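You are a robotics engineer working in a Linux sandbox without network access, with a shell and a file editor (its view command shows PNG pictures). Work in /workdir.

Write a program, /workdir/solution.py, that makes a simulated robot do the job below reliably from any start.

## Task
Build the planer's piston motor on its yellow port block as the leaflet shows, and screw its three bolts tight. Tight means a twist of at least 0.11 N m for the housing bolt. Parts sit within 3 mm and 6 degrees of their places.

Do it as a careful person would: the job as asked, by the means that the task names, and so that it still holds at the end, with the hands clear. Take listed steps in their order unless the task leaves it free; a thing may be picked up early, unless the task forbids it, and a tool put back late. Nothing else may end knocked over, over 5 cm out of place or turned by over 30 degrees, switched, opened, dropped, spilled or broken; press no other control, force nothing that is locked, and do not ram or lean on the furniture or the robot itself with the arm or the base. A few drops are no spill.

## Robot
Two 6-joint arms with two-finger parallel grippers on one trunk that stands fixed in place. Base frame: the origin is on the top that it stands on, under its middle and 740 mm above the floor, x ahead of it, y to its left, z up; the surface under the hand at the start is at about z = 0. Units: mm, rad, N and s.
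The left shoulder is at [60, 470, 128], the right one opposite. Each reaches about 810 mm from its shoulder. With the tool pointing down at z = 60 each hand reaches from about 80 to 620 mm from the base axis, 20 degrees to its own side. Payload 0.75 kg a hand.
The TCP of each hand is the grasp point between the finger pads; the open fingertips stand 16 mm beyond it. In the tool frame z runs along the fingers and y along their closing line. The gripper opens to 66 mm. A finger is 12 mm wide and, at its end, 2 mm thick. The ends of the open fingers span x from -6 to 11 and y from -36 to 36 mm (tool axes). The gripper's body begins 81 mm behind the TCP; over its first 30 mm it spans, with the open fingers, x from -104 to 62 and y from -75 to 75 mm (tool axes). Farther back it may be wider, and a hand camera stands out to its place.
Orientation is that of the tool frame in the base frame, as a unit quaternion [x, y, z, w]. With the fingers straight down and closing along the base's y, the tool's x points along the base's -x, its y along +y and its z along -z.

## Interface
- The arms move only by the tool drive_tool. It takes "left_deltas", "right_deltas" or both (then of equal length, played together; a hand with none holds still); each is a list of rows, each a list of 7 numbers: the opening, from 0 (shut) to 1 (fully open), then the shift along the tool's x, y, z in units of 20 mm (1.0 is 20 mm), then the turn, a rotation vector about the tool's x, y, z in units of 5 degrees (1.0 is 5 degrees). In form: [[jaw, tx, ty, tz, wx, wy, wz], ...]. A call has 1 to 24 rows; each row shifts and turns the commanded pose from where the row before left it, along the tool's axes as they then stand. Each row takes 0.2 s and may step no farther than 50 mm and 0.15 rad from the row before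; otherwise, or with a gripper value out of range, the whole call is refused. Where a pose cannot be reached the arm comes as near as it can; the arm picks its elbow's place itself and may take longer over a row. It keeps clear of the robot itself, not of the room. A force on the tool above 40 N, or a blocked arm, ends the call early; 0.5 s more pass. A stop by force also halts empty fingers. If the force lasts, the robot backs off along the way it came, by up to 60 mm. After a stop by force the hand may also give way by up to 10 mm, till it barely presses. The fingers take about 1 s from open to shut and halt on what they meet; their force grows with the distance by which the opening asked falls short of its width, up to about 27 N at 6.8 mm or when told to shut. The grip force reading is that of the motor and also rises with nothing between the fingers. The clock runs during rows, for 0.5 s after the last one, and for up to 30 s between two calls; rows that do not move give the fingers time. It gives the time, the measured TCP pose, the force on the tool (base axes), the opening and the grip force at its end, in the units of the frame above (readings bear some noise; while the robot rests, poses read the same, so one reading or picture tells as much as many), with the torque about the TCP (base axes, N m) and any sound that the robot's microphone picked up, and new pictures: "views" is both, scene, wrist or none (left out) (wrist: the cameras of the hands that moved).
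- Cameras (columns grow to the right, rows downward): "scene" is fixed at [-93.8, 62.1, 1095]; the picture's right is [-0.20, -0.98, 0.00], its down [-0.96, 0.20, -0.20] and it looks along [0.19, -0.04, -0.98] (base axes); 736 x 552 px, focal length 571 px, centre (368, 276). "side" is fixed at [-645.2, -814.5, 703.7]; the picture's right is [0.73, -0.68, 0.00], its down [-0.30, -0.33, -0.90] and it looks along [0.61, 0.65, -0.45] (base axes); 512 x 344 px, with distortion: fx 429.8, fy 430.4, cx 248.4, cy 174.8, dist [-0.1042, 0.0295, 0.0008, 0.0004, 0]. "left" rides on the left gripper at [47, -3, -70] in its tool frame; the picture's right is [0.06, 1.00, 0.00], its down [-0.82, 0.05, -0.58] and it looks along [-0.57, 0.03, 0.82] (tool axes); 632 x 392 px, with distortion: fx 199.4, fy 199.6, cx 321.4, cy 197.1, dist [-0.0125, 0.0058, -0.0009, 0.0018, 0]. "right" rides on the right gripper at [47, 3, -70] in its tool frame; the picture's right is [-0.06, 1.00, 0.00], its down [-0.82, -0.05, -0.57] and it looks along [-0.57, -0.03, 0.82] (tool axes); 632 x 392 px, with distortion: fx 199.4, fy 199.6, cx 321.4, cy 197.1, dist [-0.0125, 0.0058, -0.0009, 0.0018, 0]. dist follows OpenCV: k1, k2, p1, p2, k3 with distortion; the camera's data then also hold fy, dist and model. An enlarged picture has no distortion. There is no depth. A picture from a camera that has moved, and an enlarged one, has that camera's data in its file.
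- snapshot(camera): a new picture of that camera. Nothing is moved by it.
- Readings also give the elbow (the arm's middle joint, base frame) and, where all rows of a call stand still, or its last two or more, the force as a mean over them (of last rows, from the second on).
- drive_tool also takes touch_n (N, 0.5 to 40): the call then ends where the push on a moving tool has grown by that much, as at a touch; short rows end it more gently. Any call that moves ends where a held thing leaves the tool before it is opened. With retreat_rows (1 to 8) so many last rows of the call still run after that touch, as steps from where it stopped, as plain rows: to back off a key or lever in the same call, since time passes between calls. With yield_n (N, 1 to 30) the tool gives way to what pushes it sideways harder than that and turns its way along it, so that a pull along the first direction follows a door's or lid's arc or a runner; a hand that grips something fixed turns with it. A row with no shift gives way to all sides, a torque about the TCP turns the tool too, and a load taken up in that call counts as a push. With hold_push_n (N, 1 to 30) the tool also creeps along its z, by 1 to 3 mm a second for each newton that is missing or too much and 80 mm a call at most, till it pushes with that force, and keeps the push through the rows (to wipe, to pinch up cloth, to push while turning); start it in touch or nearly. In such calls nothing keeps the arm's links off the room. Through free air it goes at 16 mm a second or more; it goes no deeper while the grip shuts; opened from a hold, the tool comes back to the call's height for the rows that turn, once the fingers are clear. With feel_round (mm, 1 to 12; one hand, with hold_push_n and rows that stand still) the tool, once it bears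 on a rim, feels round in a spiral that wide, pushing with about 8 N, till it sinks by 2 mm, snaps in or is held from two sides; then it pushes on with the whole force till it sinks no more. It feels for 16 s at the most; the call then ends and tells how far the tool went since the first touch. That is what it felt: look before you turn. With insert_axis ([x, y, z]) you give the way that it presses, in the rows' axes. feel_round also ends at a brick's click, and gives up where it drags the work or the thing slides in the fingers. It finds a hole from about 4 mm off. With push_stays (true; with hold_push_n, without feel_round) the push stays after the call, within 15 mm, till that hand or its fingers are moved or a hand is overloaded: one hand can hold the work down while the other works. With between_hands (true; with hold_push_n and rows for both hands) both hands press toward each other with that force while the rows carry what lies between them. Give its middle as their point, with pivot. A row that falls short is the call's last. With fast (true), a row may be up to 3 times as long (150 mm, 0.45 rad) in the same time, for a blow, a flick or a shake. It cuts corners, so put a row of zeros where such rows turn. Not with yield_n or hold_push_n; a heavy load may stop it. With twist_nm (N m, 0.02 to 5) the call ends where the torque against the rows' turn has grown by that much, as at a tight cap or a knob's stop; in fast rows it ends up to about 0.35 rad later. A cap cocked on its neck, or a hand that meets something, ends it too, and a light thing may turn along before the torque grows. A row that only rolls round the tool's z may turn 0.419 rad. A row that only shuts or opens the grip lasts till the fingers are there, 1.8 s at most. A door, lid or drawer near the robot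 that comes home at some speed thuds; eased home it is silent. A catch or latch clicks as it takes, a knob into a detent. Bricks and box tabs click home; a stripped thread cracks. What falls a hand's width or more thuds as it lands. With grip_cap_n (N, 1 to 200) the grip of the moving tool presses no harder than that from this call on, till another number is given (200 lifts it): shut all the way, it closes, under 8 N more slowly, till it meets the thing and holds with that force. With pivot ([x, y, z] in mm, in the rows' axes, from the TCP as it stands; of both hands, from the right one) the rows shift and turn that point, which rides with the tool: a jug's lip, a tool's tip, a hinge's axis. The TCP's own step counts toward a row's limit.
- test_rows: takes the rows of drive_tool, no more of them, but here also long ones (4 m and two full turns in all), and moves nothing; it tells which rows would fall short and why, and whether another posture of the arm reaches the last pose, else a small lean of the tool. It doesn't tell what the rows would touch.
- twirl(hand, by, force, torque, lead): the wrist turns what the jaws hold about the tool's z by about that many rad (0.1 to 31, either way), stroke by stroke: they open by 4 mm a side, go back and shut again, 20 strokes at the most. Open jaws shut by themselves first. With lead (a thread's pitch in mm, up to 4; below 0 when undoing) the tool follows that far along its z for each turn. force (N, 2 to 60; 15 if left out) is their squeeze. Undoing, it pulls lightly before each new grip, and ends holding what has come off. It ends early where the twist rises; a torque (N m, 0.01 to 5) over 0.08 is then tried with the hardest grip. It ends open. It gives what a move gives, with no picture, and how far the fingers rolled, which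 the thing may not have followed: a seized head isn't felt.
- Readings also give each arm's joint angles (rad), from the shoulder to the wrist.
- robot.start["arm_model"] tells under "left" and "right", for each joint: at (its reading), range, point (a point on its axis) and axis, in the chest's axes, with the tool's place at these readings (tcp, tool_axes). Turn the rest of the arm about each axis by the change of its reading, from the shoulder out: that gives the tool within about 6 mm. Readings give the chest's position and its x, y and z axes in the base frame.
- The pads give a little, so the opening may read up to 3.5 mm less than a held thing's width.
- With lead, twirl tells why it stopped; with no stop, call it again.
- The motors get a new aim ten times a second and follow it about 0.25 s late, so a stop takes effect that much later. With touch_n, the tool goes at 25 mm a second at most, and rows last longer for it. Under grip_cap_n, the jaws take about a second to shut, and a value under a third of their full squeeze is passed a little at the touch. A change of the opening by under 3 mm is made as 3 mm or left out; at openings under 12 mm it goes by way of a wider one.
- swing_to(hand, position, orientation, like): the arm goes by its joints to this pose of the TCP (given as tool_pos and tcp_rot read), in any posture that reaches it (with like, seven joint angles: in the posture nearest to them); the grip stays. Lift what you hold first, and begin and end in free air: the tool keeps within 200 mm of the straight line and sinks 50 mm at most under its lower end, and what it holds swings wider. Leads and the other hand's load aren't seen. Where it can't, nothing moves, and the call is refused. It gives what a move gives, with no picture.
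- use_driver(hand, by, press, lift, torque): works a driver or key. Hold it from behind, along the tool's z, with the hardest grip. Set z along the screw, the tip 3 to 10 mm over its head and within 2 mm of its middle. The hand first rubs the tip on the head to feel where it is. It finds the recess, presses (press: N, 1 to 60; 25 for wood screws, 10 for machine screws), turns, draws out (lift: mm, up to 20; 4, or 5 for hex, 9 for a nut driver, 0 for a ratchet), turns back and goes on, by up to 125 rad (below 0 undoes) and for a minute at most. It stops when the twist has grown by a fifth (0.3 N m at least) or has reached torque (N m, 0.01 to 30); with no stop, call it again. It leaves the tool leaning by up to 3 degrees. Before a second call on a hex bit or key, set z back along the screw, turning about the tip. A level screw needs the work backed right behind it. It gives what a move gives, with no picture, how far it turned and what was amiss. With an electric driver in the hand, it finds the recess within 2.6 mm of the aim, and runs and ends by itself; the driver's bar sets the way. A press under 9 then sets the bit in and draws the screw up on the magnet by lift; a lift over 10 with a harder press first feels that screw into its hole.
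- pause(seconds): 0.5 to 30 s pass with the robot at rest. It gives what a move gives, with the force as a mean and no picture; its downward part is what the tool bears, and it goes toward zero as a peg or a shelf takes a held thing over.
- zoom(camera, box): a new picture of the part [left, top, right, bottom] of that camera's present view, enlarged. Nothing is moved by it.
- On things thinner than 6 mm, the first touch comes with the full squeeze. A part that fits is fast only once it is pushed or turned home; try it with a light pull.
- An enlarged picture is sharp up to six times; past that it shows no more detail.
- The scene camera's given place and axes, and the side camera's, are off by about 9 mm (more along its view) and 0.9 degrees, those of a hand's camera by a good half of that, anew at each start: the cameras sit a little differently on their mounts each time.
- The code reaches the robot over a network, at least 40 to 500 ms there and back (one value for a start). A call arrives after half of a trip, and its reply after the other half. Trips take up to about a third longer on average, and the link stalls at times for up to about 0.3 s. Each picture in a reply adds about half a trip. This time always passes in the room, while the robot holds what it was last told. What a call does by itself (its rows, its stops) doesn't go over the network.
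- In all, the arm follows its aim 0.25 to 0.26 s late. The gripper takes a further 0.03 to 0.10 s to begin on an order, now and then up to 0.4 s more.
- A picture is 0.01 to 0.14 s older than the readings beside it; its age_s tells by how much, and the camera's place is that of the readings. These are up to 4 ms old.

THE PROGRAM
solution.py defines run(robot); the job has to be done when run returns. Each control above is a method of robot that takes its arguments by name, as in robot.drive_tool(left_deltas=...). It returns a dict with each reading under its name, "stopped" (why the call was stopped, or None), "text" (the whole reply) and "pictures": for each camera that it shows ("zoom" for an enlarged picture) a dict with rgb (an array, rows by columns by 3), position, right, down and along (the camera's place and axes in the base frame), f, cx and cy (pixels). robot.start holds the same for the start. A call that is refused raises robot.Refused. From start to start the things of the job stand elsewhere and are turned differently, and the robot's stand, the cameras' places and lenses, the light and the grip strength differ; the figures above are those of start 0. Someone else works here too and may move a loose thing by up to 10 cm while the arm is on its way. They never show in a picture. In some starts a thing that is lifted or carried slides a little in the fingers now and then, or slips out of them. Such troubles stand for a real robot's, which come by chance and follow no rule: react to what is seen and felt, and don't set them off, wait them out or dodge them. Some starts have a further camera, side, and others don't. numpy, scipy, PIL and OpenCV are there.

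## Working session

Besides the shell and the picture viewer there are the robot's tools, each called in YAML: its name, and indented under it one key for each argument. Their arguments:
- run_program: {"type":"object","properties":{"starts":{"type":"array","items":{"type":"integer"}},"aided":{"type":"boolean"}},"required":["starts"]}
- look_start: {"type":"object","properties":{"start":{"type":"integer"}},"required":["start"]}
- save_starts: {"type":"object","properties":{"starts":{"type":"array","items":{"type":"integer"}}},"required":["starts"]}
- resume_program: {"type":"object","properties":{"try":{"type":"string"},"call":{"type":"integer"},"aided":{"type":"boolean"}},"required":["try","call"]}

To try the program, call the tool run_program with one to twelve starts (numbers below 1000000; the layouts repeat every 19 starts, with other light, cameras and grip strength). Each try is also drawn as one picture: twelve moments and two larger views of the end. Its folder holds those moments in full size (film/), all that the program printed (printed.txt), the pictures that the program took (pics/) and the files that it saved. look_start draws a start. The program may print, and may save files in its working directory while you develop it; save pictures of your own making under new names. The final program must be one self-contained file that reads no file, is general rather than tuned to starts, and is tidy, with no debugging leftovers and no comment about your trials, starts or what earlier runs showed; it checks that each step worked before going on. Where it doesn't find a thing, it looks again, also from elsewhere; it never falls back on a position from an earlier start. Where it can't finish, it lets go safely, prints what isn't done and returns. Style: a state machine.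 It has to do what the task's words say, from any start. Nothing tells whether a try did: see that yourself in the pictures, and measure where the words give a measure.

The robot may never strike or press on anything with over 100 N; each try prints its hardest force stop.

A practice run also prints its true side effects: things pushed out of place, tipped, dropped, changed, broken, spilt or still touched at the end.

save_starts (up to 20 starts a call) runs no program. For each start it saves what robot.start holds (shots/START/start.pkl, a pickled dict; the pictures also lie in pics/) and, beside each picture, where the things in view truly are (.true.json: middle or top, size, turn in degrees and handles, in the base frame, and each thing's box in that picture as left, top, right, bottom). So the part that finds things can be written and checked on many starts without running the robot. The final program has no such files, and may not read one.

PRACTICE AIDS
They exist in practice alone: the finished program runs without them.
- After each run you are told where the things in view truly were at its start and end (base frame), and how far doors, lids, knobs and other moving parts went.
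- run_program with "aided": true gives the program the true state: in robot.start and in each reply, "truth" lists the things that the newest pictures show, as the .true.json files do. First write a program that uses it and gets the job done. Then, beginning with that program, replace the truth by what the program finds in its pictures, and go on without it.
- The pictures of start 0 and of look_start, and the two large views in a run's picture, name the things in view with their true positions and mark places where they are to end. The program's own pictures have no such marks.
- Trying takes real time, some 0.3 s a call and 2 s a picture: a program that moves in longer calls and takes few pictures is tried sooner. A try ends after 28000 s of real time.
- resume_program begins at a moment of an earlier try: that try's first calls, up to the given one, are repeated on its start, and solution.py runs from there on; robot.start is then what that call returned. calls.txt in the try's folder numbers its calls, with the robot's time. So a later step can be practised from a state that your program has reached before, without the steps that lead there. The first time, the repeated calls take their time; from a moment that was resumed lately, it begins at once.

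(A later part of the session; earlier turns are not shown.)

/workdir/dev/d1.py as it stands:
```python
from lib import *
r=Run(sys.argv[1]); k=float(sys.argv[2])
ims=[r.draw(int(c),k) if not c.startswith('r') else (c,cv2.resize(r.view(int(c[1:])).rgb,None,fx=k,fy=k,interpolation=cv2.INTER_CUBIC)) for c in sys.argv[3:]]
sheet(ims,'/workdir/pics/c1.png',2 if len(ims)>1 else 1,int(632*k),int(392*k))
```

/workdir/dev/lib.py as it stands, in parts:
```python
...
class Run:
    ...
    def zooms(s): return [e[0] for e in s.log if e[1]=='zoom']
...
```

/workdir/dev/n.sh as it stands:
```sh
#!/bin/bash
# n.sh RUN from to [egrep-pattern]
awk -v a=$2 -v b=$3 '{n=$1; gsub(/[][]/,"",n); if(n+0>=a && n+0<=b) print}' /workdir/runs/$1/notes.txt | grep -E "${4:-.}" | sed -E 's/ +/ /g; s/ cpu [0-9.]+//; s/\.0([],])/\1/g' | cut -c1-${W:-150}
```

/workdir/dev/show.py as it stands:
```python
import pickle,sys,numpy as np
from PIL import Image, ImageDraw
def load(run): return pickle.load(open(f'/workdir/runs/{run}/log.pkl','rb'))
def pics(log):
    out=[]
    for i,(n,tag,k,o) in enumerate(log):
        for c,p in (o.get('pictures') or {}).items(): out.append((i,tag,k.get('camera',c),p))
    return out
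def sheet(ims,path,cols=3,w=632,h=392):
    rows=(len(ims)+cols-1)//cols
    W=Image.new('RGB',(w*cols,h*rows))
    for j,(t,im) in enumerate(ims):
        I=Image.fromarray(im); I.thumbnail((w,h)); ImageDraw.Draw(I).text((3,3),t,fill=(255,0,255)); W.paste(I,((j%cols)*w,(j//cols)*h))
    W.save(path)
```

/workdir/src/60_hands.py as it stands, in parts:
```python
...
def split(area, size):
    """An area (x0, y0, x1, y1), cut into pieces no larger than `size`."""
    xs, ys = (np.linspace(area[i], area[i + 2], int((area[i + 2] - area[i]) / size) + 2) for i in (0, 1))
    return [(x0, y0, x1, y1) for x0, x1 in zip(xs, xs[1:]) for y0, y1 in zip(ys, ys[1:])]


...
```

```bash
cd /workdir/dev; cat > t.py <<'E'
from lib import *
r=Run('040_start5')
for c in range(612,618):
    if c in r.by:
        e=r.by[c]; print(c,e[1]); k=e[3]
        for a,b in k.items():
            print('  ',a); print(np.array(b).round(3) if 'deltas' in a else b)
        o=e[4]
        for a in o:
            if a.startswith('right') or a in('time','stopped','text'): print('    ',a,o[a] if a!='text' else o[a][:900])
E
python3 t.py; sed -n 610,622p ../runs/040_start5/calls.txt | cut -c1-250; ls ../runs/040_start5/ ../runs/040_start5/film
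```

```text
612 drive_tool
   right_deltas
[[ 0.    0.1   0.02  0.41 -0.07  0.18 -0.  ]
 [ 0.    0.08  0.03  0.34 -0.03  0.06 -0.01]
 [ 0.    0.05  0.02  0.22 -0.01  0.01 -0.01]
 [ 0.    0.05  0.02  0.22 -0.01  0.01 -0.01]
 [ 0.    0.    0.    0.    0.   -0.    0.  ]
 [ 0.    0.    0.    0.    0.   -0.    0.  ]
 [ 0.   -0.14 -0.05 -0.6   0.11 -0.25  0.01]]
     stopped None
     time 1083.6
     right_tool_pos [252.2, 8.2, 165.1]
     right_tcp_rot [-0.69, 0.715, 0.059, 0.1]
     right_force [1.0, 1.5, -0.4]
     right_ft_torque [0.15, -0.1, -0.01]
     right_grip_width 12.0
     right_grasp_force 22.2
     right_joint angles [1.176, 0.394, 0.0, 1.251, 0.031, 1.265, -0.363]
     right_elbow [125.0, -313.2, 382.0]
     right joints allow a turn about the tool's z of [3.316, -2.618]
613 drive_tool
   right_deltas
[[ 0.    0.15  0.1   0.47 -0.09  0.18 -0.03]
 [ 0.    0.06  0.03  0.32 -0.03  0.05 -0.01]
 [ 0.    0.03  0.01  0.2  -0.    0.01 -0.  ]
 [ 0.    0.03  0.01  0.2  -0.    0.01 -0.  ]
 [ 0.    0.    0.    0.    0.   -0.    0.  ]
 [ 0.    0.    0.    0.    0.   -0.    0.  ]
 [ 0.   -0.14 -0.11 -0.6   0.12 -0.25  0.04]]
     stopped None
     time 1085.7
     right_tool_pos [252.0, 7.5, 154.1]
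     right_tcp_rot [-0.689, 0.715, 0.06, 0.101]
     right_force [0.6, 0.0, -1.1]
     right_ft_torque [0.01, -0.05, -0.01]
     right_grip_width 12.0
     right_grasp_force 22.3
     right_joint angles [1.176, 0.394, 0.0, 1.288, 0.031, 1.225, -0.363]
     right_elbow [125.0, -313.2, 382.0]
     right joints allow a turn about the tool's z of [3.316, -2.618]
614 drive_tool
   right_deltas
[[ 0.    0.06  0.01 -0.06  0.02 -0.04  0.03]]
     stopped None
     time 1086.6
     right_tool_pos [252.0, 7.5, 154.2]
     right_tcp_rot [-0.689, 0.715, 0.06, 0.101]
     right_force [0.0, 0.8, -2.0]
     right_ft_torque [0.1, -0.07, 0.0]
     right_grip_width 12.0
     right_grasp_force 22.1
     right_joint angles [1.176, 0.394, 0.0, 1.288, 0.031, 1.227, -0.363]
     right_elbow [125.0, -313.2, 382.0]
     right joints allow a turn about the tool's z of [3.316, -2.618]
615 drive_tool
   right_deltas
[[0.33 0.   0.   0.   0.   0.   0.  ]]
     stopped stopped in row 1 (right hand): the force on the tool passed its limit at 40 N (the readings are from after the stop); the commanded pose is now the measured one
     text time: 1087.6
left_tool_pos: [355.1, 468.7, 244.1]
left_tcp_rot: [-0.005, 1.0, -0.009, 0.01]
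left_force: [0.1, -0.5, 0.7]
left_mean force: [0.23, -0.41, -0.2]
left_ft_torque: [-0.01, -0.02, 0.04]
left_grip_width: 40.7
left_grasp_force: 0.0
left_joint angles: [-0.009, -0.223, 0.0, 1.761, 0.019, 1.587, 0.002]
left_elbow: [52.1, 470.0, 433.9]
right_tool_pos: [251.1, 8.0, 154.2]
right_tcp_rot: [-0.687, 0.717, 0.062, 0.1]
right_force: [0.5, 0.8, 0.4]
right_mean force: [0.88, 3.21, -2.23]
right_ft_torque: [-0.1, 0.08, 0.0]
right_grip_width: 18.4
right_grasp_force: 0.0
right_joint angles: [1.176, 0.394, 0.0, 1.286, 0.037, 1.227, -0.361]
right_elbow: [125.0, -313.2, 382.0]
right joints allow a turn about the tool's z of: [3.316, -2.618]
chest position: [-0.0, 0.1, 128.0]
chest axes: [[1.0, 0.0, 0.0], [0.0, 1.0, 0.0], [0.0, 0.0, 1.0]]
stops so far: 1, the hardest at 40 N
stopped in row 1 (right ha
     time 1087.6
     right_tool_pos [251.1, 8.0, 154.2]
     right_tcp_rot [-0.687, 0.717, 0.062, 0.1]
     right_force [0.5, 0.8, 0.4]
     right_mean force [0.88, 3.21, -2.23]
     right_ft_torque [-0.1, 0.08, 0.0]
     right_grip_width 18.4
     right_grasp_force 0.0
     right_joint angles [1.176, 0.394, 0.0, 1.286, 0.037, 1.227, -0.361]
     right_elbow [125.0, -313.2, 382.0]
     right joints allow a turn about the tool's z of [3.316, -2.618]
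616 drive_tool
   right_deltas
[[ 0.33 -0.31 -0.06 -1.29  0.21 -0.59 -0.01]
 [ 0.33 -0.15 -0.04 -0.63  0.03 -0.05  0.02]
 [ 0.33 -0.12 -0.03 -0.51  0.    0.    0.02]
 [ 0.33 -0.12 -0.03 -0.51  0.01  0.    0.02]
 [ 0.33  0.    0.    0.   -0.   -0.   -0.  ]
 [ 0.33  0.    0.    0.   -0.   -0.   -0.  ]
 [ 0.33  0.13  0.04  0.61 -0.11  0.25 -0.01]]
     stopped None
     time 1089.8
     right_tool_pos [250.0, 7.0, 198.4]
     right_tcp_rot [-0.686, 0.716, 0.068, 0.111]
     right_force [-1.4, -3.3, -2.9]
     right_ft_torque [0.08, -0.04, 0.02]
     right_grip_width 22.1
     right_grasp_force 0.1
     right_joint angles [1.178, 0.363, 0.0, 1.194, 0.037, 1.326, -0.354]
     right_elbow [121.8, -320.0, 387.0]
     right joints allow a turn about the tool's z of [3.316, -2.618]
617 swing_to
   hand
right
   position
[249.27545821661656, 5.7279657268675095, 223.0134927145061]
   like
[1.1776592777172126, 0.33473793418695513, 0.0, 1.162181103474158, 0.03789277379728659, 1.3513824052038501, -0.3524698150610542]
   orientation
[-0.6837078456986104, 0.7146349965268479, 0.07621832802716969, 0.12661425647208885]
     stopped None
     time 1090.9
     right_tool_pos [249.3, 5.6, 203.5]
     right_tcp_rot [-0.687, 0.716, 0.067, 0.108]
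     right_force [-0.9, -3.2, -3.2]
     right_ft_torque [0.12, -0.02, -0.01]
     right_grip_width 22.1
     right_grasp_force 0.1
     right_joint angles [1.178, 0.363, 0.0, 1.175, 0.037, 1.351, -0.356]
     right_elbow [121.8, -320.0, 387.0]
610 1079.4 s drive_tool
611 1081.5 s drive_tool
612 1083.6 s drive_tool
613 1085.7 s drive_tool
614 1086.6 s drive_tool
615 1087.6 s drive_tool
616 1089.8 s drive_tool
617 1090.9 s swing_to
618 1096.5 s drive_tool
619 1097.6 s drive_tool
620 1098.6 s swing_to
621 1104.2 s drive_tool
622 1105.7 s drive_tool
../runs/040_start5/:
calls.txt
film
film.png
log.pkl
notes.txt
pics
printed.txt
solution.py
state_0053_measure19.pkl
state_0066_fetch19.pkl
state_0078_check18.pkl
state_0092_fetch18.pkl
state_0106_check17.pkl
state_0123_fetch17.pkl
state_0137_check16.pkl
state_0151_fetch16.pkl
state_0162_check15.pkl
state_0178_fetch15.pkl
state_0202_check14.pkl
state_0214_fetch14.pkl
state_0229_check13.pkl
state_0245_fetch13.pkl
state_0264_check12.pkl
state_0277_fetch12.pkl
state_0293_check11.pkl
state_0307_fetch11.pkl
state_0327_check10.pkl
state_0342_fetch10.pkl
state_0357_check9.pkl
state_0369_fetch9.pkl
state_0384_check8.pkl
state_0397_fetch8.pkl
state_0413_check7.pkl
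state_0425_fetch7.pkl
state_0443_check6.pkl
state_0456_fetch6.pkl
state_0507_check5.pkl
state_0523_fetch5.pkl
state_0543_check4.pkl
state_0555_fetch4.pkl
state_0583_check3.pkl
state_0600_fetch3.pkl
state_0615_trouble3.pkl
state_0708_trouble3.pkl
state_0721_fetch2.pkl
state_0729_trouble2.pkl
state_0745_check1.pkl
state_0757_fetch1.pkl
state_0760_trouble1.pkl
state_0784_fetch1.pkl
state_0787_trouble1.pkl
state_0858_fetch1.pkl
state_0898_fetch1.pkl
state_0933_trouble1.pkl
state_0987_trouble1.pkl

../runs/040_start5/film:
00_0s.png
01_83s.png
02_125s.png
03_200s.png
04_312s.png
05_484s.png
06_669s.png
07_922s.png
08_1138s.png
09_1422s.png
10_1664s.png
11_1956s.png
```

```bash
cd /workdir/dev; cat ../runs/040_start5/printed.txt | cut -c1-400 | head -60; W=170 ./n.sh 040_start5 615 730 "truth|TROUBLE|h |SLID|STATE" | head -70; python3 - <<'E'
from lib import *
r=Run('040_start5'); print([z for z in r.zooms() if 595<z<735])
E
```

```text
Trouble: stopped in row 1 (right hand): the force on the tool passed its limit at 40 N (the readings are from after the stop); the commanded pose is now the measured one
Trouble: dev: search cut
Trouble: the housing bolt is held up
Trouble: rehearsed drop
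Trouble: rehearsed drop
Trouble: rehearsed drop
Trouble: dev: search cut
Bolts not tight: 1
calls 989 wall 2667 cpu 452
[615] truth ball guide [[210, 1, 100], -9, 0]
[615] truth motor piston [[199, -18, 85], -110, 0]
[615] truth motor piston [[213, -21, 85], -114, 0]
[615] truth motor piston [[226, -14, 85], -141, 0]
[615] truth motor piston [[232, -1, 85], -102, 0]
[615] truth motor piston [[227, 14, 85], -88, 0]
[615] truth drive shaft [[210, 0, 108], -91, 0]
[615] truth thrust plate [[210, 1, 112], -69, 0]
[615] truth motor housing [[217, -5, 93], -124, 0]
[615] TROUBLE fit housing bolt 3 Trouble('stopped in row 1 (right hand): the force on the tool passed its limit at 40 N (the readings are from after the stop); the comman
[615] STATE recover housing bolt 3 t=1088
[616] STATE find housing bolt 3 t=1090
[622] truth motor piston [[190, 8, 85], -125, 1]
[622] truth drive shaft [[210, 0, 108], -91, 1]
[622] truth thrust plate [[210, 0, 112], -69, 0]
[668] truth motor housing [[217, -4, 93], -124, 0]
[708] TROUBLE find housing bolt 3 Lost('dev: search cut')
[708] STATE give_up housing bolt 3 t=1378
[708] STATE fetch housing bolt 2 t=1378
[721] STATE fit housing bolt 2 t=1405
[724] SLID housing bolt [ 2.16 0.19 -0.42] [-0.11 1.31 -0.07]
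[725] h insert z123 [-0.07 0.34 2.05] F [1, 5, 1.2]
[727] h enter z123 [ 0.45 0.47 -8.25] F [1.6, 5.7, 1.7]
[727] h sink z41 [ 0.17 0.92 73.75] F [1.6, 5.7, 1.7]
[728] h sink z41 [ 0.15 -0.7 62.74] F [-1.7, -4.2, -3.9]
[729] h sink z41 [ 1.35 1.6 60. ] F [-0.4, -1.8, 0.2]
[729] TROUBLE fit housing bolt 2 Trouble('the housing bolt is held up')
[729] STATE recover housing bolt 2 t=1422
[730] STATE fit housing bolt 2 t=1425
[599, 602, 606, 623, 624, 627, 628, 634, 635, 638, 639, 645, 646, 649, 650, 656, 657, 660, 661, 664, 665, 668, 669, 672, 673, 679, 680, 683, 684, 690, 691, 697, 698, 703, 704, 707, 708, 712, 714, 718, 720, 724, 726, 732]
```

```bash
cd /workdir/dev; python3 d1.py 040_start5 1.1 606 623 624 628 650 720
```

```text
(no output)
```

View /workdir/pics/c1.png

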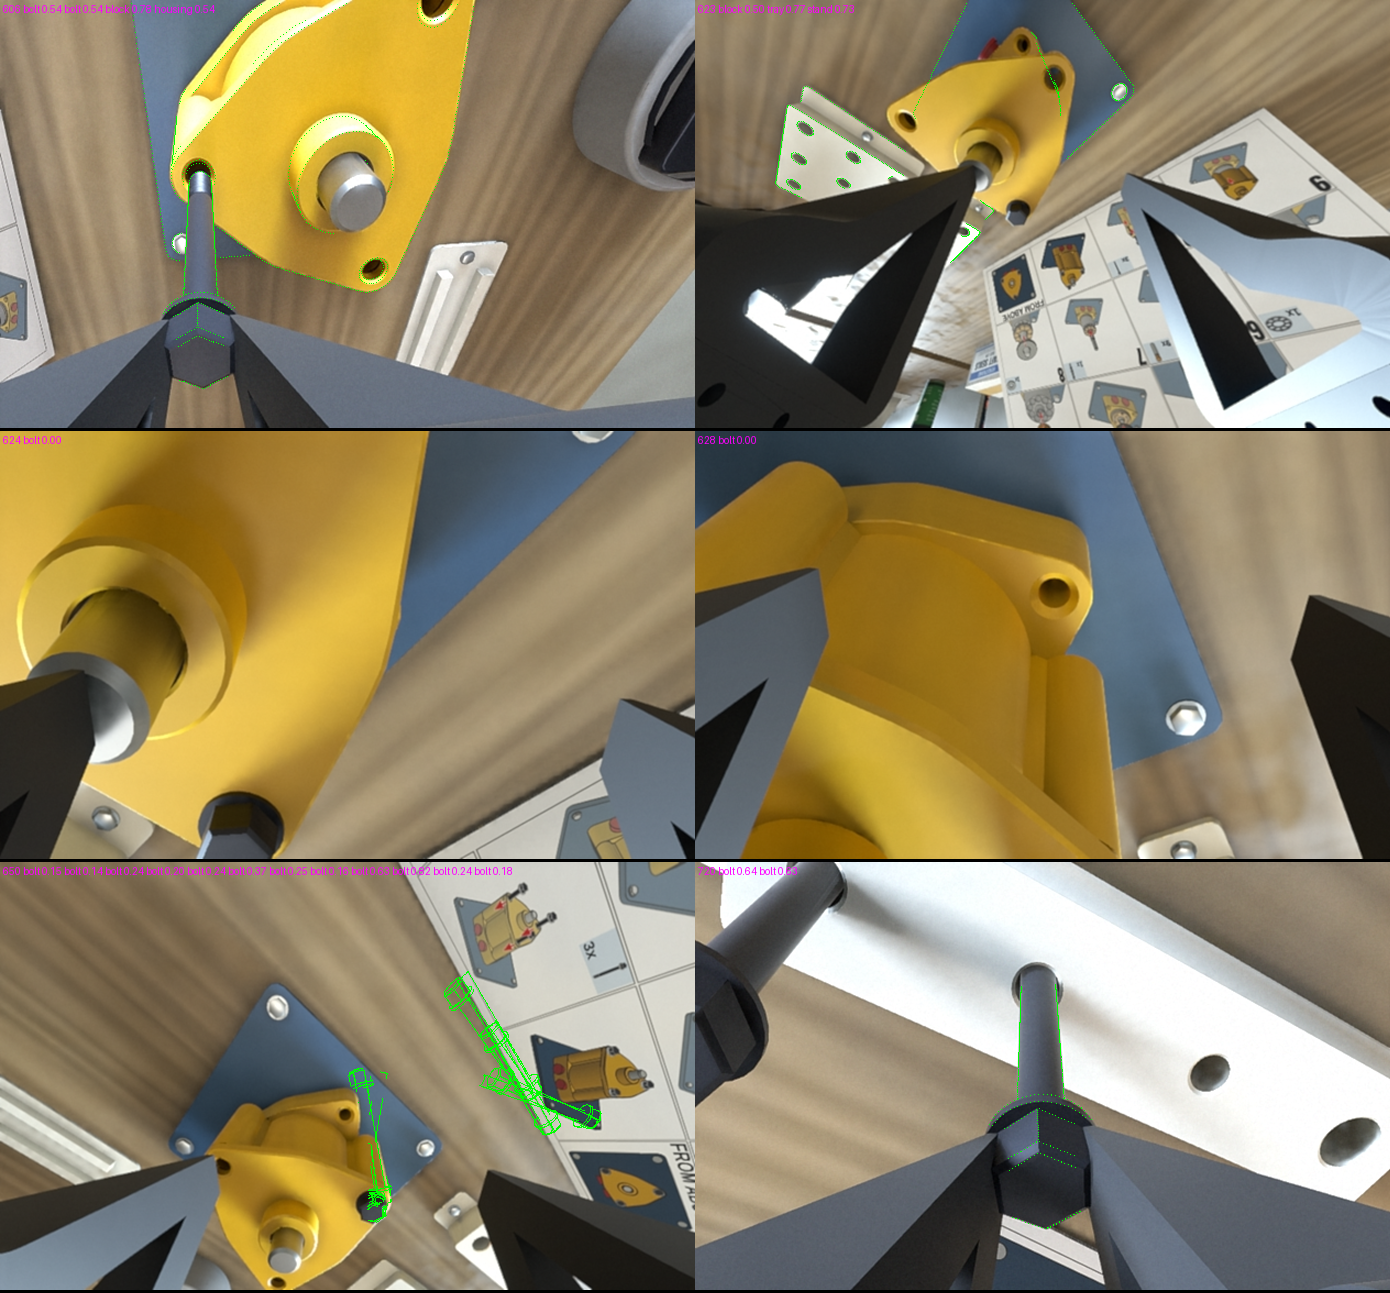

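```bash
cd /workdir/runs; grep -E "STOPPED" */notes.txt | grep -v "torque grew" | grep -v "left the tool" | sed -E 's/\(the readings.*//' | cut -c1-170 | tail -50; echo; echo "bolt placements:"; grep -c "PLACED housing bolt" */notes.txt | awk -F: '{s+=$2} END{print s}'
```

```text
022_start1/notes.txt:[150] twirl STOPPED None | time: 434.7 left_tool_pos: [353.9, 474.5, 242.3] left_tcp_rot: [-0.025, 1.0, 0.012, 0.013] left_force: [-0.8, 0.4, 0.1] le
022_start1/notes.txt:[161] twirl STOPPED the grip shut on nothing | time: 527.2 left_tool_pos: [353.9, 474.5, 242.3] left_tcp_rot: [-0.025, 1.0, 0.012, 0.013] left_force:
022_start1/notes.txt:[180] twirl STOPPED None | time: 676.4 left_tool_pos: [353.9, 474.5, 242.3] left_tcp_rot: [-0.025, 1.0, 0.012, 0.013] left_force: [0.0, -0.1, 0.3] le
025_start12/notes.txt:[653] drive_tool STOPPED stopped in row 6 (right hand): the force on the tool passed its limit at 40 N 
027_start28/notes.txt:[1087] drive_tool STOPPED stopped in row 5 (right hand): the force on the tool passed its limit at 40 N 
027_start28/notes.txt:[1121] drive_tool STOPPED stopped in row 5 (right hand): the force on the tool passed its limit at 40 N 
027_start29/notes.txt:[900] drive_tool STOPPED stopped in row 3 (right hand): the force on the tool passed its limit at 61 N 
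028_start0/notes.txt:[5432] drive_tool STOPPED stopped in row 3 (left hand): the force on the tool passed its limit at 63 N 
028_start0/notes.txt:[5451] drive_tool STOPPED stopped in row 5 (left hand): the force on the tool passed its limit at 75 N 
028_start0/notes.txt:[5469] drive_tool STOPPED stopped in row 5 (left hand): the force on the tool passed its limit at 77 N 
028_start1/notes.txt:[1573] drive_tool STOPPED stopped in row 9 (right hand): the force on the tool passed its limit at 53 N 
028_start1/notes.txt:[6488] drive_tool STOPPED stopped in row 4 (left hand): the force on the tool passed its limit at 45 N 
028_start1/notes.txt:[6538] drive_tool STOPPED stopped in row 4 (left hand): the force on the tool passed its limit at 54 N 
028_start1/notes.txt:[6555] drive_tool STOPPED stopped in row 4 (left hand): the force on the tool passed its limit at 59 N 
028_start1/notes.txt:[6605] drive_tool STOPPED stopped in row 4 (left hand): the force on the tool passed its limit at 41 N 
028_start1/notes.txt:[6623] drive_tool STOPPED stopped in row 4 (left hand): the force on the tool passed its limit at 42 N 
028_start1/notes.txt:[6741] drive_tool STOPPED stopped in row 4 (left hand): the force on the tool passed its limit at 56 N 
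028_start1/notes.txt:[6759] drive_tool STOPPED stopped in row 4 (left hand): the force on the tool passed its limit at 48 N 
028_start1/notes.txt:[6777] drive_tool STOPPED stopped in row 4 (left hand): the force on the tool passed its limit at 54 N 
028_start1/notes.txt:[6796] drive_tool STOPPED stopped in row 4 (left hand): the force on the tool passed its limit at 50 N 
028_start1/notes.txt:[6814] drive_tool STOPPED stopped in row 4 (left hand): the force on the tool passed its limit at 56 N 
028_start1/notes.txt:[6832] drive_tool STOPPED stopped in row 4 (left hand): the force on the tool passed its limit at 58 N 
028_start1/notes.txt:[6850] drive_tool STOPPED stopped in row 4 (left hand): the force on the tool passed its limit at 56 N 
028_start1/notes.txt:[6868] drive_tool STOPPED stopped in row 5 (left hand): the force on the tool passed its limit at 56 N 
028_start4/notes.txt:[283] drive_tool STOPPED stopped in row 6 (right hand): the force on the tool passed its limit at 58 N 
028_start4/notes.txt:[3583] drive_tool STOPPED stopped in row 4 (right hand): the force on the tool passed its limit at 43 N 
028_start4/notes.txt:[3640] drive_tool STOPPED stopped in row 5 (right hand): the force on the tool passed its limit at 40 N 
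028_start5/notes.txt:[397] drive_tool STOPPED stopped in row 3 (left hand): the force on the tool passed its limit at 40 N 
028_start5/notes.txt:[1401] drive_tool STOPPED stopped in row 6 (right hand): the force on the tool passed its limit at 48 N 
028_start6/notes.txt:[594] drive_tool STOPPED stopped in row 4 (right hand): the force on the tool passed its limit at 44 N 
028_start6/notes.txt:[715] drive_tool STOPPED stopped in row 4 (right hand): the force on the tool passed its limit at 43 N 
028_start6/notes.txt:[772] drive_tool STOPPED stopped in row 4 (right hand): the force on the tool passed its limit at 45 N 
028_start6/notes.txt:[828] drive_tool STOPPED stopped in row 5 (right hand): the force on the tool passed its limit at 41 N 
028_start6/notes.txt:[947] drive_tool STOPPED stopped in row 4 (right hand): the force on the tool passed its limit at 48 N 
028_start7/notes.txt:[307] drive_tool STOPPED stopped in row 6 (right hand): the force on the tool passed its limit at 60 N 
028_start7/notes.txt:[403] drive_tool STOPPED stopped in row 6 (right hand): the force on the tool passed its limit at 56 N 
028_start7/notes.txt:[660] drive_tool STOPPED stopped in row 8 (left hand): the arm was blocked (hand on the robot's body); the commanded pose is now the measured one
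032_start0/notes.txt:[114] drive_tool STOPPED stopped in row 4 (right hand): the force on the tool passed its limit at 40 N 
033_start0/notes.txt:[132] drive_tool STOPPED stopped in row 15 (right hand): the force on the tool passed its limit at 53 N 
033_start1/notes.txt:[195] drive_tool STOPPED stopped in row 15 (right hand): the force on the tool passed its limit at 58 N 
033_start3/notes.txt:[196] drive_tool STOPPED stopped in row 13 (right hand): the force on the tool passed its limit at 50 N 
035_start0/notes.txt:[277] drive_tool STOPPED stopped in row 3 (right hand): the force on the tool passed its limit at 57 N 
035_start1/notes.txt:[135] drive_tool STOPPED stopped in row 3 (right hand): the force on the tool passed its limit at 82 N 
037_start2/notes.txt:[606] drive_tool STOPPED stopped in row 5 (right hand): the force on the tool passed its limit at 46 N 
037_start2/notes.txt:[629] drive_tool STOPPED stopped in row 5 (right hand): the force on the tool passed its limit at 42 N 
037_start2/notes.txt:[652] drive_tool STOPPED stopped in row 5 (right hand): the force on the tool passed its limit at 40 N 
037_start2/notes.txt:[724] drive_tool STOPPED stopped in row 4 (right hand): the force on the tool passed its limit at 52 N 
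037_start2/notes.txt:[757] drive_tool STOPPED stopped in row 4 (right hand): the force on the tool passed its limit at 40 N 
037_start2/notes.txt:[823] drive_tool STOPPED stopped in row 5 (right hand): the force on the tool passed its limit at 40 N 
040_start5/notes.txt:[615] drive_tool STOPPED stopped in row 1 (right hand): the force on the tool passed its limit at 40 N 

bolt placements:
59
```

```bash
cd /workdir/runs; for d in 02[5-9]_* 03[0-9]_* 040_*; do [ -f $d/notes.txt ] && awk -v d=$d '/STATE fit housing bolt/{f=1} f&&/h sink z4[0-3]/{last=$0} f&&/truth motor housing/{h=$0} /STATE check housing bolt|TROUBLE fit housing bolt/{ if(f){ gsub(/ +/," ",last); gsub(/ +/," ",h); print d, last, "|", h; f=0; h=""} }' $d/notes.txt; done | sed -E 's/truth motor housing//; s/h sink//' | cut -c1-130 | tail -130
```

```text
025_start12 [585]  z42 [ 0.6 -0.82 -0.76] F [-2.0, -4.3, 1.2] | 
025_start12 [618]  z42 [0.06 1.07 0.54] F [0.8, 3.6, 2.5] | 
025_start12 [652]  z41 [ 0.28 0.75 10.29] F [0.5, 2.7, 0.5] | 
025_start12 [652]  z41 [ 0.28 0.75 10.29] F [0.5, 2.7, 0.5] | 
025_start12 [682]  z41 [1. 0.62 0.34] F [0.3, -0.7, -1.2] | 
025_start13 [599]  z42 [ 3.03 1.13 -0.71] F [1.0, -0.7, -1.4] | 
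025_start13 [634]  z41 [ 0.8 1.62 -0.06] F [0.8, 3.4, 1.2] | 
025_start13 [671]  z42 [ 1.04 1. -0.91] F [0.4, 2.4, 3.3] | 
026_start19 [580]  z42 [0.85 0.49 3.57] F [-1.4, -3.4, -2.1] | [578]  [[218.0, 0.0, 93.0], -90.0, 0]
026_start19 [607]  z42 [-0.03 1.58 3.98] F [-0.7, 0.1, -2.3] | [610]  [[218.0, 0.0, 93.0], -91.0, 0]
026_start19 [639]  z42 [ 0.76 -0.5 3.61] F [1.5, 2.5, 1.0] | 
026_start21 [542]  z42 [ 0.34 -0.42 4.37] F [1.3, 0.9, -0.4] | 
026_start21 [577]  z42 [-0.17 0.43 4.59] F [1.5, 5.7, 1.6] | 
026_start21 [610]  z42 [-0.9 3.52 78.92] F [0.6, 2.9, 11.7] | 
026_start21 [630]  z42 [-0.88 4.73 7.27] F [1.2, 7.0, 0.3] | [628]  [[218.0, -1.0, 93.0], -90.0, 0]
026_start21 [644]  z42 [0.69 1.96 6.31] F [0.8, 1.9, -2.3] | [644]  [[219.0, -1.0, 93.0], -90.0, 0]
026_start24 [696]  z41 [1. 0.29 1.49] F [1.3, 1.4, 0.4] | 
026_start24 [752]  z41 [-1.19 0.24 3.97] F [-0.1, 0.4, -1.2] | [755]  [[219.0, 0.0, 93.0], -90.0, 0]
026_start24 [800]  z41 [0.08 0.11 4.44] F [-0.8, -0.7, -3.0] | 
026_start25 [652]  z42 [ 0.8 -0.33 2.44] F [-0.1, 0.5, -0.6] | 
026_start25 [682]  z42 [-0.69 0.55 4.37] F [0.3, 2.8, 0.2] | [681]  [[219.0, 0.0, 93.0], -89.0, 0]
026_start25 [710]  z42 [ 0.7 -0.76 6.3 ] F [-0.2, -2.3, -2.6] | [713]  [[218.0, 0.0, 93.0], -91.0, 0]
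026_start27 [553]  z43 [ 0.33 -0.35 3.03] F [0.3, 1.3, -1.3] | [553]  [[219.0, 0.0, 93.0], -89.0, 0]
026_start27 [582]  z42 [-0.02 0.09 2.9 ] F [0.5, 0.9, -0.8] | 
026_start27 [612]  z42 [-0.44 0.55 3.89] F [0.8, 2.7, 1.1] | 
027_start28 [671]  z43 [1.9 3.46 6.79] F [1.9, 4.1, 1.0] | [671]  [[219.0, 1.0, 93.0], -87.0, 0]
027_start28 [712]  z42 [-2.03 3.66 22.76] F [-1.1, -2.3, -1.5] | 
027_start28 [728]  z42 [0.82 2.48 4.61] F [-0.4, -1.3, -1.7] | [728]  [[218.0, 0.0, 93.0], -91.0, 0]
027_start28 [764]  z42 [0.41 0.93 3.42] F [-0.5, -0.3, -0.3] | 
027_start31 [617]  z41 [0.45 0.23 3.62] F [-0.1, -1.1, -2.4] | [616]  [[219.0, 0.0, 93.0], -89.0, 0]
027_start31 [652]  z41 [-0.86 -0.12 2.96] F [-0.8, -1.3, -2.1] | [654]  [[218.0, 0.0, 93.0], -89.0, 0]
027_start31 [687]  z41 [ 0.19 -1.3 4.14] F [1.2, 2.0, -1.0] | 
027_start32 [583]  z41 [ 0.66 -0.54 4.13] F [1.4, 2.2, -0.3] | [582]  [[218.0, 1.0, 93.0], -90.0, 0]
027_start32 [611]  z42 [ 0.08 -0.46 2.79] F [-0.2, -1.1, -1.0] | [607]  [[218.0, 0.0, 93.0], -90.0, 0]
027_start32 [660]  z42 [ 0.85 -0.88 3.6 ] F [-0.4, -0.6, -0.5] | [657]  [[218.0, 0.0, 93.0], -89.0, 0]
027_start33 [638]  z42 [-0.27 -0.07 2.96] F [-1.3, -3.2, -2.5] | [638]  [[219.0, 0.0, 93.0], -87.0, 0]
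027_start33 [684]  z41 [0.48 0.88 5.45] F [-0.4, -0.1, -0.7] | [684]  [[219.0, 0.0, 93.0], -90.0, 0]
027_start33 [713]  z41 [ 0.47 -0.05 4.14] F [0.8, 1.1, -0.7] | 
027_start34 [582]  z43 [-0.42 0.56 5.86] F [-1.2, -2.3, -1.7] | [584]  [[218.0, 0.0, 93.0], -91.0, 0]
027_start34 [615]  z42 [-0.01 1.68 7.05] F [0.4, 3.5, 1.2] | [609]  [[218.0, 0.0, 93.0], -90.0, 0]
027_start34 [646]  z42 [-0.52 0.86 4.36] F [0.4, 4.3, 1.2] | 
027_start35 [598]  z42 [ 0.3 -0.68 3.84] F [-1.3, -1.5, -2.7] | 
027_start35 [630]  z42 [-1.19 0.34 5.04] F [-0.8, -0.9, -1.5] | 
027_start35 [660]  z42 [-0.06 -1.18 2.82] F [-0.4, -2.1, -2.5] | 
028_start2  | 
028_start2 [796]  z43 [-0.02 -1.49 2.34] F [-1.2, -3.0, -2.2] | [798]  [[219.0, 0.0, 93.0], -89.0, 0]
028_start2 [796]  z43 [-0.02 -1.49 2.34] F [-1.2, -3.0, -2.2] | 
028_start2 [870]  z43 [ 0.29 -0.55 23.32] F [0.7, 0.1, -1.7] | [859]  [[218.0, 1.0, 93.0], -90.0, 0]
028_start2 [870]  z43 [ 0.29 -0.55 23.32] F [0.7, 0.1, -1.7] | 
028_start5 [9053]  z42 [-0.54 0.05 4.55] F [-1.0, -0.4, -1.7] | [9052]  [[219.0, -1.0, 93.0], -90.0, 0]
028_start5 [9084]  z41 [0.66 1.91 3.23] F [1.9, 7.0, 1.3] | [9082]  [[219.0, 0.0, 93.0], -91.0, 0]
028_start5 [9115]  z42 [0.64 0.42 4.37] F [-0.5, -1.8, -1.6] | 
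037_start0  | 
037_start0  | 
037_start0 [859]  z43 [-0.32 0.61 3.7 ] F [0.0, 0.7, -1.2] | [858]  [[219.0, 0.0, 93.0], -89.0, 0]
037_start0 [859]  z43 [-0.32 0.61 3.7 ] F [0.0, 0.7, -1.2] | 
037_start3  | 
037_start3 [978]  z42 [0.19 0.58 3.08] F [-1.7, -4.2, -2.3] | [980]  [[218.0, 0.0, 93.0], -90.0, 0]
037_start3 [978]  z42 [0.19 0.58 3.08] F [-1.7, -4.2, -2.3] | 
037_start3 [978]  z42 [0.19 0.58 3.08] F [-1.7, -4.2, -2.3] | 
037_start4  | 
037_start4 [780]  z41 [0.05 0.5 2.84] F [0.2, 0.3, -1.0] | [782]  [[219.0, 0.0, 93.0], -92.0, 0]
037_start4 [780]  z41 [0.05 0.5 2.84] F [0.2, 0.3, -1.0] | 
037_start4 [838]  z42 [-0.95 0.9 2.94] F [1.2, 6.5, 2.1] | 
037_start4 [838]  z42 [-0.95 0.9 2.94] F [1.2, 6.5, 2.1] | 
037_start4 [893]  z42 [-0.38 1.5 4.53] F [0.0, 0.9, -1.2] | [895]  [[218.0, 0.0, 93.0], -90.0, 0]
037_start5 [878]  z42 [ 0.69 -0.03 4.99] F [-0.6, -1.2, -0.9] | [880]  [[219.0, 0.0, 93.0], -90.0, 0]
037_start5 [908]  z42 [0.24 0.71 5.7 ] F [0.4, 1.2, -0.7] | 
037_start5 [936]  z42 [ 0.57 -0.24 2.82] F [-0.9, -1.0, -3.2] | 
040_start0 [800]  z43 [ 0.02 -1.24 2.27] F [-0.7, -2.4, -2.4] | [802]  [[218.0, 0.0, 93.0], -90.0, 0]
040_start0 [837]  z42 [-0.78 0.52 3.3 ] F [-0.2, 2.5, -2.3] | [835]  [[218.0, 0.0, 93.0], -89.0, 0]
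040_start0 [877]  z42 [-0.9 1.19 3.66] F [-1.0, -1.1, -1.6] | 
040_start3 [1044]  z42 [0.69 0.06 3.39] F [0.7, 1.1, -0.8] | [1043]  [[218.0, 0.0, 93.0], -89.0, 0]
040_start3 [1073]  z42 [0.31 0.16 4.25] F [-0.5, -3.5, -3.1] | 
040_start3 [1105]  z42 [1.28 1.16 4.05] F [0.0, 3.0, 1.1] | 
040_start5 [613]  z42 [-0.16 -1.12 4.4 ] F [0.6, 0.0, -1.1] | [615]  [[217.0, -5.0, 93.0], -124.0, 0]
040_start5 [729]  z41 [ 1.35 1.6 60. ] F [-0.4, -1.8, 0.2] | 
040_start5 [741]  z41 [0.75 0.29 2.23] F [0.5, 0.3, 0.1] | 
040_start5 [741]  z41 [0.75 0.29 2.23] F [0.5, 0.3, 0.1] | 
040_start5 [741]  z41 [0.75 0.29 2.23] F [0.5, 0.3, 0.1] | 
040_start5 [741]  z41 [0.75 0.29 2.23] F [0.5, 0.3, 0.1] | 
```

```bash
cd /workdir/dev; cat > t.py <<'E'
from lib import *
r=Run('040_start5')
for c in (600,607,613,614,615,616,624):
    o=r.by[c][4]; tr=o.get('truth'); tr=tr['things'] if isinstance(tr,dict) else tr
    print(c,[(t['name'].split()[-1],t.get('centre'),t.get('yaw'),t.get('tilt')) for t in tr if t['name'].split()[-1] in('bolt','housing')])
print(r.by[615][4]['text'][850:2000])
print(tr[0], [t['name'] for t in tr])
E
python3 t.py; W=170 ./n.sh 025_start12 645 660
```

```text
600 [('housing', [219.0, 0.0, 93.0], -90.0, 0)]
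607 [('housing', [219.0, 0.0, 93.0], -90.0, 0)]
613 [('housing', [218.0, -1.0, 93.0], -91.0, 0)]
614 [('housing', [218.0, -1.0, 93.0], -91.0, 0)]
615 [('housing', [217.0, -5.0, 93.0], -124.0, 0)]
616 [('housing', [217.0, -5.0, 93.0], -124.0, 0)]
624 [('housing', [217.0, -5.0, 93.0], -124.0, 0)]
 1, the hardest at 40 N
stopped in row 1 (right hand): the force on the tool passed its limit at 40 N (the readings are from after the stop); the commanded pose is now the measured one
{'name': 'valve plate', 'centre': [210.0, 0.0, 51.0], 'size': [59.0, 59.0, 5.0], 'yaw': -91.0, 'tilt': 0, 'foot_top_z': [48.0, 53.0]} ['valve plate', 'cylinder barrel', 'ball guide', 'piston retainer', 'motor piston', 'motor piston', 'motor piston', 'motor piston', 'motor piston', 'motor piston', 'motor piston', 'motor piston', 'motor piston', 'drive shaft', 'thrust plate', 'motor housing']
[645] mv r n 1 dq [ 0 0 4 1 -9 5] mm [0.3 0.7 1.5] tcp [184.3 -43.9 239.2] 
[646] mv r n 1 dq [0 0 4 1 0 0] mm [ 0.1 -0.2 0.9] tcp [184. -44.8 238.7] 
[647] mv r n 4 dq [ 2 -2 36 -2 -35 -1] mm [0.9 0.4 0.2] tcp [184.5 -44.2 229. ] contact
[647] h enter z123 [ 1.03 0.52 -6.29] F [-0.6, -1, -1]
[647] h enter z41 [ 0.24 0.14 75.71] F [-0.6, -1, -1]
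[648] mv r n 3 dq [ 0 1 43 0 -42 1] mm [ 0.4 0.8 -0.2] tcp [184.7 -43.4 215.8] contact
[648] h sink z41 [-0.24 1.15 62.5 ] F [-0.2, -0.6, -0.7]
[649] mv r n 3 dq [ 3 -1 44 -6 -43 3] mm [0.5 0.8 2. ] tcp [184.8 -43.4 204.7] contact
[649] h sink z41 [-0.03 1.37 51.49] F [0.9, 3.5, 1.6]
[650] mv r n 4 dq [ 3 3 45 -5 -46 0] mm [ 0.1 0.8 -0.2] tcp [184.5 -43.5 189.5] contact
[650] h sink z41 [ 0.1 0.71 36.17] F [-0.7, -1.7, -2.5]
[651] mv r n 3 dq [ -1 3 40 2 -43 -6] mm [1. 0.7 0.8] tcp [185.4 -43.5 177.4] contact
[651] h sink z41 [ 0.95 0.57 24.1 ] F [0.7, -1.4, -1.3]
[652] mv r n 3 dq [ 2 4 42 1 -48 -2] mm [0.6 0.8 0.1] tcp [185. -43.5 163.6] contact
[652] h sink z41 [ 0.28 0.75 10.29] F [0.5, 2.7, 0.5]
[653] drive_tool STOPPED stopped in row 6 (right hand): the force on the tool passed its limit at 40 N (the readings are from after the stop); the commanded pose is now t
[653] TROUBLE fit housing bolt 1 Trouble('stopped in row 6 (right hand): the force on the tool passed its limit at 40 N (the readings are from after the stop); the comman
[653] STATE recover housing bolt 1 t=1142
[654] mv r n 12 dq [ 0 -24 -277 -7 299 22] mm [-0.7 0.2 9.2] tcp [184.8 -43.9 254.4] contact
[654] STATE fit housing bolt 1 t=1146
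[655] mv r n 3 dq [ 4 6 -13 -5 20 17] mm [-0.1 -0.7 9.3] tcp [183.5 -45.2 264.4] 
[656] fit housing bolt f 424 sup 0.75 n 423 d [ 0.29 -3.19 -1.79] [-1.26 -0.15 0.33] chi 2.1
[656] fit housing bolt f 424 sup 0.75 n 424 d [ 0.3 -3.23 -1.88] [-1.32 -0.15 0.48] chi 0.7
[656] SLID housing bolt [ 3.52 -0.24 0.98] [ 0.05 1.25 -0.36]
[656] fit port block f 424 sup 0.81 n 291 d [1.24 1.42 0.97] [ 0.18 -0.26 0.26] chi 1.4
[656] fit motor housing f 424 sup 0.59 n 687 d [ 0.41 0.38 -1.25] [-0.19 0.06 0.12] chi 1.7
[657] mv r n 3 dq [ -2 -1 80 6 -82 6] mm [0.8 1.3 9. ] tcp [184.4 -42.5 249.9] 
[657] h insert z123 [ 1.06 3.03 13.04] F [-0.2, -3.1, -3]
[658] mv r n 3 dq [ 3 2 28 -4 -16 8] mm [0.8 1.3 7. ] tcp [184.4 -42.5 246.9] contact
[658] h sink z123 [ 1.5 2.82 10.01] F [0.2, 0.8, -1.2]
[658] TROUBLE fit housing bolt 1 Trouble('the housing bolt is held up')
[658] STATE recover housing bolt 1 t=1153
[659] mv r n 2 dq [ 0 3 -37 0 34 3] mm [ 1.3 -0.4 6.8] tcp [185.7 -42.9 263.7] contact
[659] STATE fit housing bolt 1 t=1155
[660] mv r n 3 dq [ 5 6 11 -2 3 27] mm [ 1.2 -0. 8.2] tcp [184.8 -43.9 265.1] 
```

```bash
cd /workdir; cp solution.py dev/solution_040.py; cat > solution.py <<'E'
import numpy as np
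def show(tag,o):
    tr=o.get('truth'); tr=tr['things'] if isinstance(tr,dict) else tr
    print(tag,o['time'],o['right_tool_pos'],o['right_grip_width'],o['right_force'],str(o.get('stopped'))[:70],[(t['centre'],t['yaw']) for t in tr or [] if t['name']=='motor housing'])
def run(robot):
    show('start',robot.start)
    o=robot.drive_tool(right_deltas=[[22/66,0,0,0,0,0,0]],views='wrist'); show('open',o)
    o=robot.drive_tool(right_deltas=[[22/66,0,0,0,0,0,0]]*3,views='wrist'); show('rest',o)
E
```

```text
(no output)
```

resume_program:
  try: "040_start5"
  call: 614
  aided: true

```text
start 5: the program ran to its end; ended at 1089 s after 2 calls; force stops 0; side effects: none; picture: runs/041_start5/film.png
truly, at the start (base frame, mm): valve plate middle [75.0, 145.0, 16.0], turned -70.0 degrees; cylinder barrel middle [192.0, 155.0, 24.0], turned -79.0 degrees; ball guide middle [280.0, 202.0, 7.0], turned -82.0 degrees; piston retainer middle [75.0, 235.0, 15.0], turned -90.0 degrees; motor piston middle [59.0, -169.0, 29.0], turned -90.0 degrees; motor piston middle [59.0, -215.0, 29.0], turned -90.0 degrees; motor piston middle [59.0, -261.0, 29.0], turned -90.0 degrees; motor piston middle [105.0, -169.0, 29.0], turned -90.0 degrees; motor piston middle [105.0, -215.0, 29.0], turned -90.0 degrees; motor piston middle [105.0, -261.0, 29.0], turned -90.0 degrees; motor piston middle [151.0, -169.0, 29.0], turned -90.0 degrees; motor piston middle [151.0, -215.0, 29.0], turned -90.0 degrees; motor piston middle [151.0, -261.0, 29.0], turned -90.0 degrees; drive shaft middle [250.0, -166.0, 58.0], turned -90.0 degrees; thrust plate middle [75.0, 325.0, 16.0], turned -90.0 degrees; motor housing middle [301.0, 310.0, 49.0], turned -55.0 degrees
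truly, at the end (base frame, mm): valve plate middle [210.0, 0.0, 51.0], turned -91.0 degrees; cylinder barrel middle [210.0, 0.0, 77.0], turned -91.0 degrees; ball guide middle [210.0, 0.0, 100.0], turned -8.0 degrees; piston retainer middle [210.0, 0.0, 103.0], turned -90.0 degrees; motor piston middle [200.0, -19.0, 85.0], turned -110.0 degrees; motor piston middle [214.0, -21.0, 85.0], turned -114.0 degrees; motor piston middle [227.0, -14.0, 85.0], turned -140.0 degrees; motor piston middle [200.0, 19.0, 85.0], turned -95.0 degrees; motor piston middle [190.0, 8.0, 85.0], turned -125.0 degrees; motor piston middle [190.0, -7.0, 85.0], turned -81.0 degrees; motor piston middle [232.0, 0.0, 85.0], turned -101.0 degrees; motor piston middle [227.0, 14.0, 85.0], turned -87.0 degrees; motor piston middle [214.0, 21.0, 85.0], turned -90.0 degrees; drive shaft middle [210.0, 0.0, 108.0], turned -93.0 degrees; thrust plate middle [210.0, 0.0, 112.0], turned -70.0 degrees; motor housing middle [219.0, 0.0, 93.0], turned -90.0 degrees
start 1086.6 [252.0, 7.3, 154.3] 12.0 [1.1, 0.6, -1.1] None [([218.0, -1.0, 93.0], -91.0)]
open 1087.7 [251.9, 6.9, 154.4] 22.1 [0.8, 0.2, -1.3] None [([219.0, 0.0, 93.0], -90.0)]
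rest 1089.1 [251.9, 7.0, 154.7] 22.1 [-0.1, 0.4, -0.6] None [([219.0, 0.0, 93.0], -90.0)]
```

```bash
cd /workdir/runs; for d in 02[5-9]_* 03[0-9]_* 040_*; do [ -f $d/notes.txt ] && awk -v d=$d '/STATE/{s=$3" "$4" "$5; n=0} / mv /{n++; m=$0} /STOPPED.*(left the|slip|leave)/{ sub(/.*tcp/,"",m); gsub(/ +/," ",m); r=$0; sub(/.*STOPPED/,"",r); print d,$1,s,"moves",n,m,substr(r,1,22)} /TROUBLE.*not seen in the fingers/{print d,$1,s,"moves",n,"NOT SEEN"}' $d/notes.txt; done | grep -v "^028" | cut -c1-130
```

```text
025_start1 [360] fetch piston 8 moves 4  [ 57.2 -214.8 63.9]   stopped in row 8 (rig
025_start13 [152] fetch piston 15 moves 7  [ 154.7 -166.5 63. ]   stopped in row 6 (rig
026_start26 [158] fetch piston 15 moves 5  [ 66.8 -261.1 63.4]   stopped in row 7 (rig
026_start26 [203] fetch piston 14 moves 5  [ 67.2 -214.9 63.6]   stopped in row 10 (ri
027_start29 [73] fetch cylinder barrel moves 5  [179.2 140.2 41.8]   stopped in row 9 (lef
027_start29 [368] fit piston 9 moves 0  [ 63.4 -171.3 101. ] contact  stopped in row 7 (rig
027_start30 [129] fit piston retainer moves 0  [ 74.2 232.5 70. ] contact  stopped in row 13 (le
027_start31 [145] fetch piston 15 moves 6  [ 54.2 -253.9 63.3]   stopped in row 7 (rig
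027_start32 [626] fetch housing bolt moves 4  [ 252.5 -307.3 115.6]   stopped in row 6 (rig
027_start33 [128] fit piston retainer moves 0  [ 67.8 237.9 68. ] contact  stopped in row 6 (lef
027_start33 [653] fetch housing bolt moves 5  [ 245.4 -258. 114.7]   stopped in row 7 (rig
030_start2 [67] measure valve plate moves 19  [ 242.2 -307.5 114.9]   stopped in row 6 (rig
031_start1 [68] fit valve plate moves 0  [ 71.8 142.3 69.9] contact  stopped in row 14 (le
031_start1 [533] fetch piston 12 moves 4  [ 148.9 -259.7 63.8]   stopped in row 7 (rig
032_start1 [188] measure valve plate moves 69  [ 331.4 -424.3 17.9]   stopped in row 9 (rig
037_start1 [114] fetch valve plate moves 6  [128.9 77.4 28. ]   stopped in row 8 (lef
037_start1 [136] fetch valve plate moves 4  [128.4 77.8 27.1]   stopped in row 9 (lef
037_start2 [66] fit valve plate moves 0  [ 73.8 142. 69.7] contact  stopped in row 5 (lef
037_start2 [558] hang piston 7 moves 1  [ 112.5 -181.1 203.2]   stopped in row 5 (rig
040_start1 [564] fetch drive shaft moves 7  [ 247.1 -166.7 111.9]   stopped in row 7 (rig
040_start2 [142] fit piston retainer moves 1  [206.6 -2.3 143.3]   stopped in row 6 (lef
```

```bash
cd /workdir/dev; cat ed.py; W=170 ./n.sh 040_start4 500 1100 "TROUBLE|STOPPED|DROPPED|FAILED|COMB|CONFIRM|truth drive" | tail -42
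```

```text
def sub(path,a,b):
    s=open(path).read(); assert s.count(a)==1,(path,a,s.count(a)); open(path,'w').write(s.replace(a,b))
def between(path,a,b,new):
    s=open(path).read(); i=s.index(a); j=s.index(b,i); open(path,'w').write(s[:i]+new+s[j:])
HD,SHP,P,V,FI,ES,A,S,H,F,J=['/workdir/src/%s.py'%n for n in '00_head 10_shapes 15_parts 20_vision 25_fingers 30_estimate 40_arm 50_sight 60_hands 70_fitting 80_job'.split()]
[823] DROPPED drive shaft row 4 of 18 [ 245.06 -121.23 243.11]
[823] TROUBLE fit drive shaft 6 Trouble('rehearsed drop')
[833] CONFIRM drive shaft False [ 244.64 -121.72 87.52] 0 -> [ 244.64 -121.72 87.52] 0
[841] CONFIRM drive shaft False [ 258.53 -182.58 87.52] 0 -> [ 258.53 -182.58 87.52] 0
[845] COMB [ 145. -222. 345. -22.] 0 [[312, -125, 7], [312, -125, 7], [325, -136, 10]]
[853] CONFIRM drive shaft True [ 311.99 -124.75 6.66] 92 -> [ 310.86 -124.99 8.74] 91
[874] truth drive shaft [[304, -119, 10], 71, 92]
[876] truth drive shaft [[306, -118, 50], 71, 92]
[877] truth drive shaft [[127, -215, 82], 2, 92]
[878] truth drive shaft [[128, -214, 51], 2, 92]
[880] truth drive shaft [[127, -217, 30], 1, 92]
[881] truth drive shaft [[128, -217, 30], 1, 92]
[882] truth drive shaft [[128, -217, 28], 1, 92]
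[891] CONFIRM drive shaft True [ 134.55 -219.29 27.77] 92 -> [ 134.53 -221.54 27.34] 90
[911] truth drive shaft [[128, -217, 28], 1, 91]
[913] truth drive shaft [[128, -217, 28], 0, 91]
[914] truth drive shaft [[127, -253, 90], -33, 11]
[915] truth drive shaft [[126, -253, 91], -33, 11]
[918] truth drive shaft [[116, -296, 25], 10, 104]
[919] truth drive shaft [[112, -293, 21], 6, 105]
[920] DROPPED drive shaft row 4 of 28 [ 145.75 -234.6 244.93]
[920] TROUBLE fit drive shaft 6 Trouble('rehearsed drop')
[930] CONFIRM drive shaft False [ 144.97 -229.49 27.34] 91 -> [ 144.97 -229.49 27.34] 91
[938] CONFIRM drive shaft False [ 135.03 -221.37 27.34] 91 -> [ 135.03 -221.37 27.83] 90
[942] COMB [ 45. -329. 245. -129.] 0 [[119, -297, 13]]
[950] CONFIRM drive shaft False [ 118.52 -297.17 13.23] 81 -> [ 118.52 -297.17 13.23] 81
[954] COMB [ 45. -329. 245. -129.] -1.3 [[117, -147, 13], [115, -294, 14], [124, -294, 13]]
[962] CONFIRM drive shaft False [ 117.06 -146.67 12.91] 95 -> [ 117.06 -146.67 12.91] 95
[975] CONFIRM drive shaft False [ 114.55 -293.93 14.42] 88 -> [ 118.1 -296.05 14.13] 94
[979] COMB [ 137. -240. 293. -80.] 0 []
[983] COMB [ -20. -240. 137. -80.] 0 [[111, -151, 27], [107, -146, 14], [54, -207, 44]]
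[991] CONFIRM drive shaft False [ 110.92 -150.73 27.02] 71 -> [ 110.92 -150.73 27.02] 71
[1004] CONFIRM drive shaft False [ 106.58 -145.84 13.64] 90 -> [ 100.99 -146.02 13.44] 90
[1012] CONFIRM drive shaft False [ 53.86 -206.88 43.72] 111 -> [ 53.86 -206.88 43.72] 111
[1016] COMB [ 137. -400. 293. -240.] 0 []
[1020] COMB [ -20. -400. 137. -240.] 0 [[112, -291, 13], [119, -297, 15], [115, -297, 25]]
[1024] COMB [ 293. -240. 450. -80.] 0 [[368, -156, 9], [369, -244, 9], [368, -187, 9]]
[1032] CONFIRM drive shaft False [ 368.39 -156.19 9. ] 90 -> [ 368.39 -156.19 9.18] 90
[1040] CONFIRM drive shaft False [ 368.5 -243.57 9.46] 90 -> [ 368.5 -243.57 9.18] 90
[1048] CONFIRM drive shaft False [ 367.84 -186.69 8.65] 91 -> [ 367.84 -186.69 9.18] 90
[1048] TROUBLE find drive shaft 6 Lost('dev: search cut')
[1048] FAILED drive shaft 6
```

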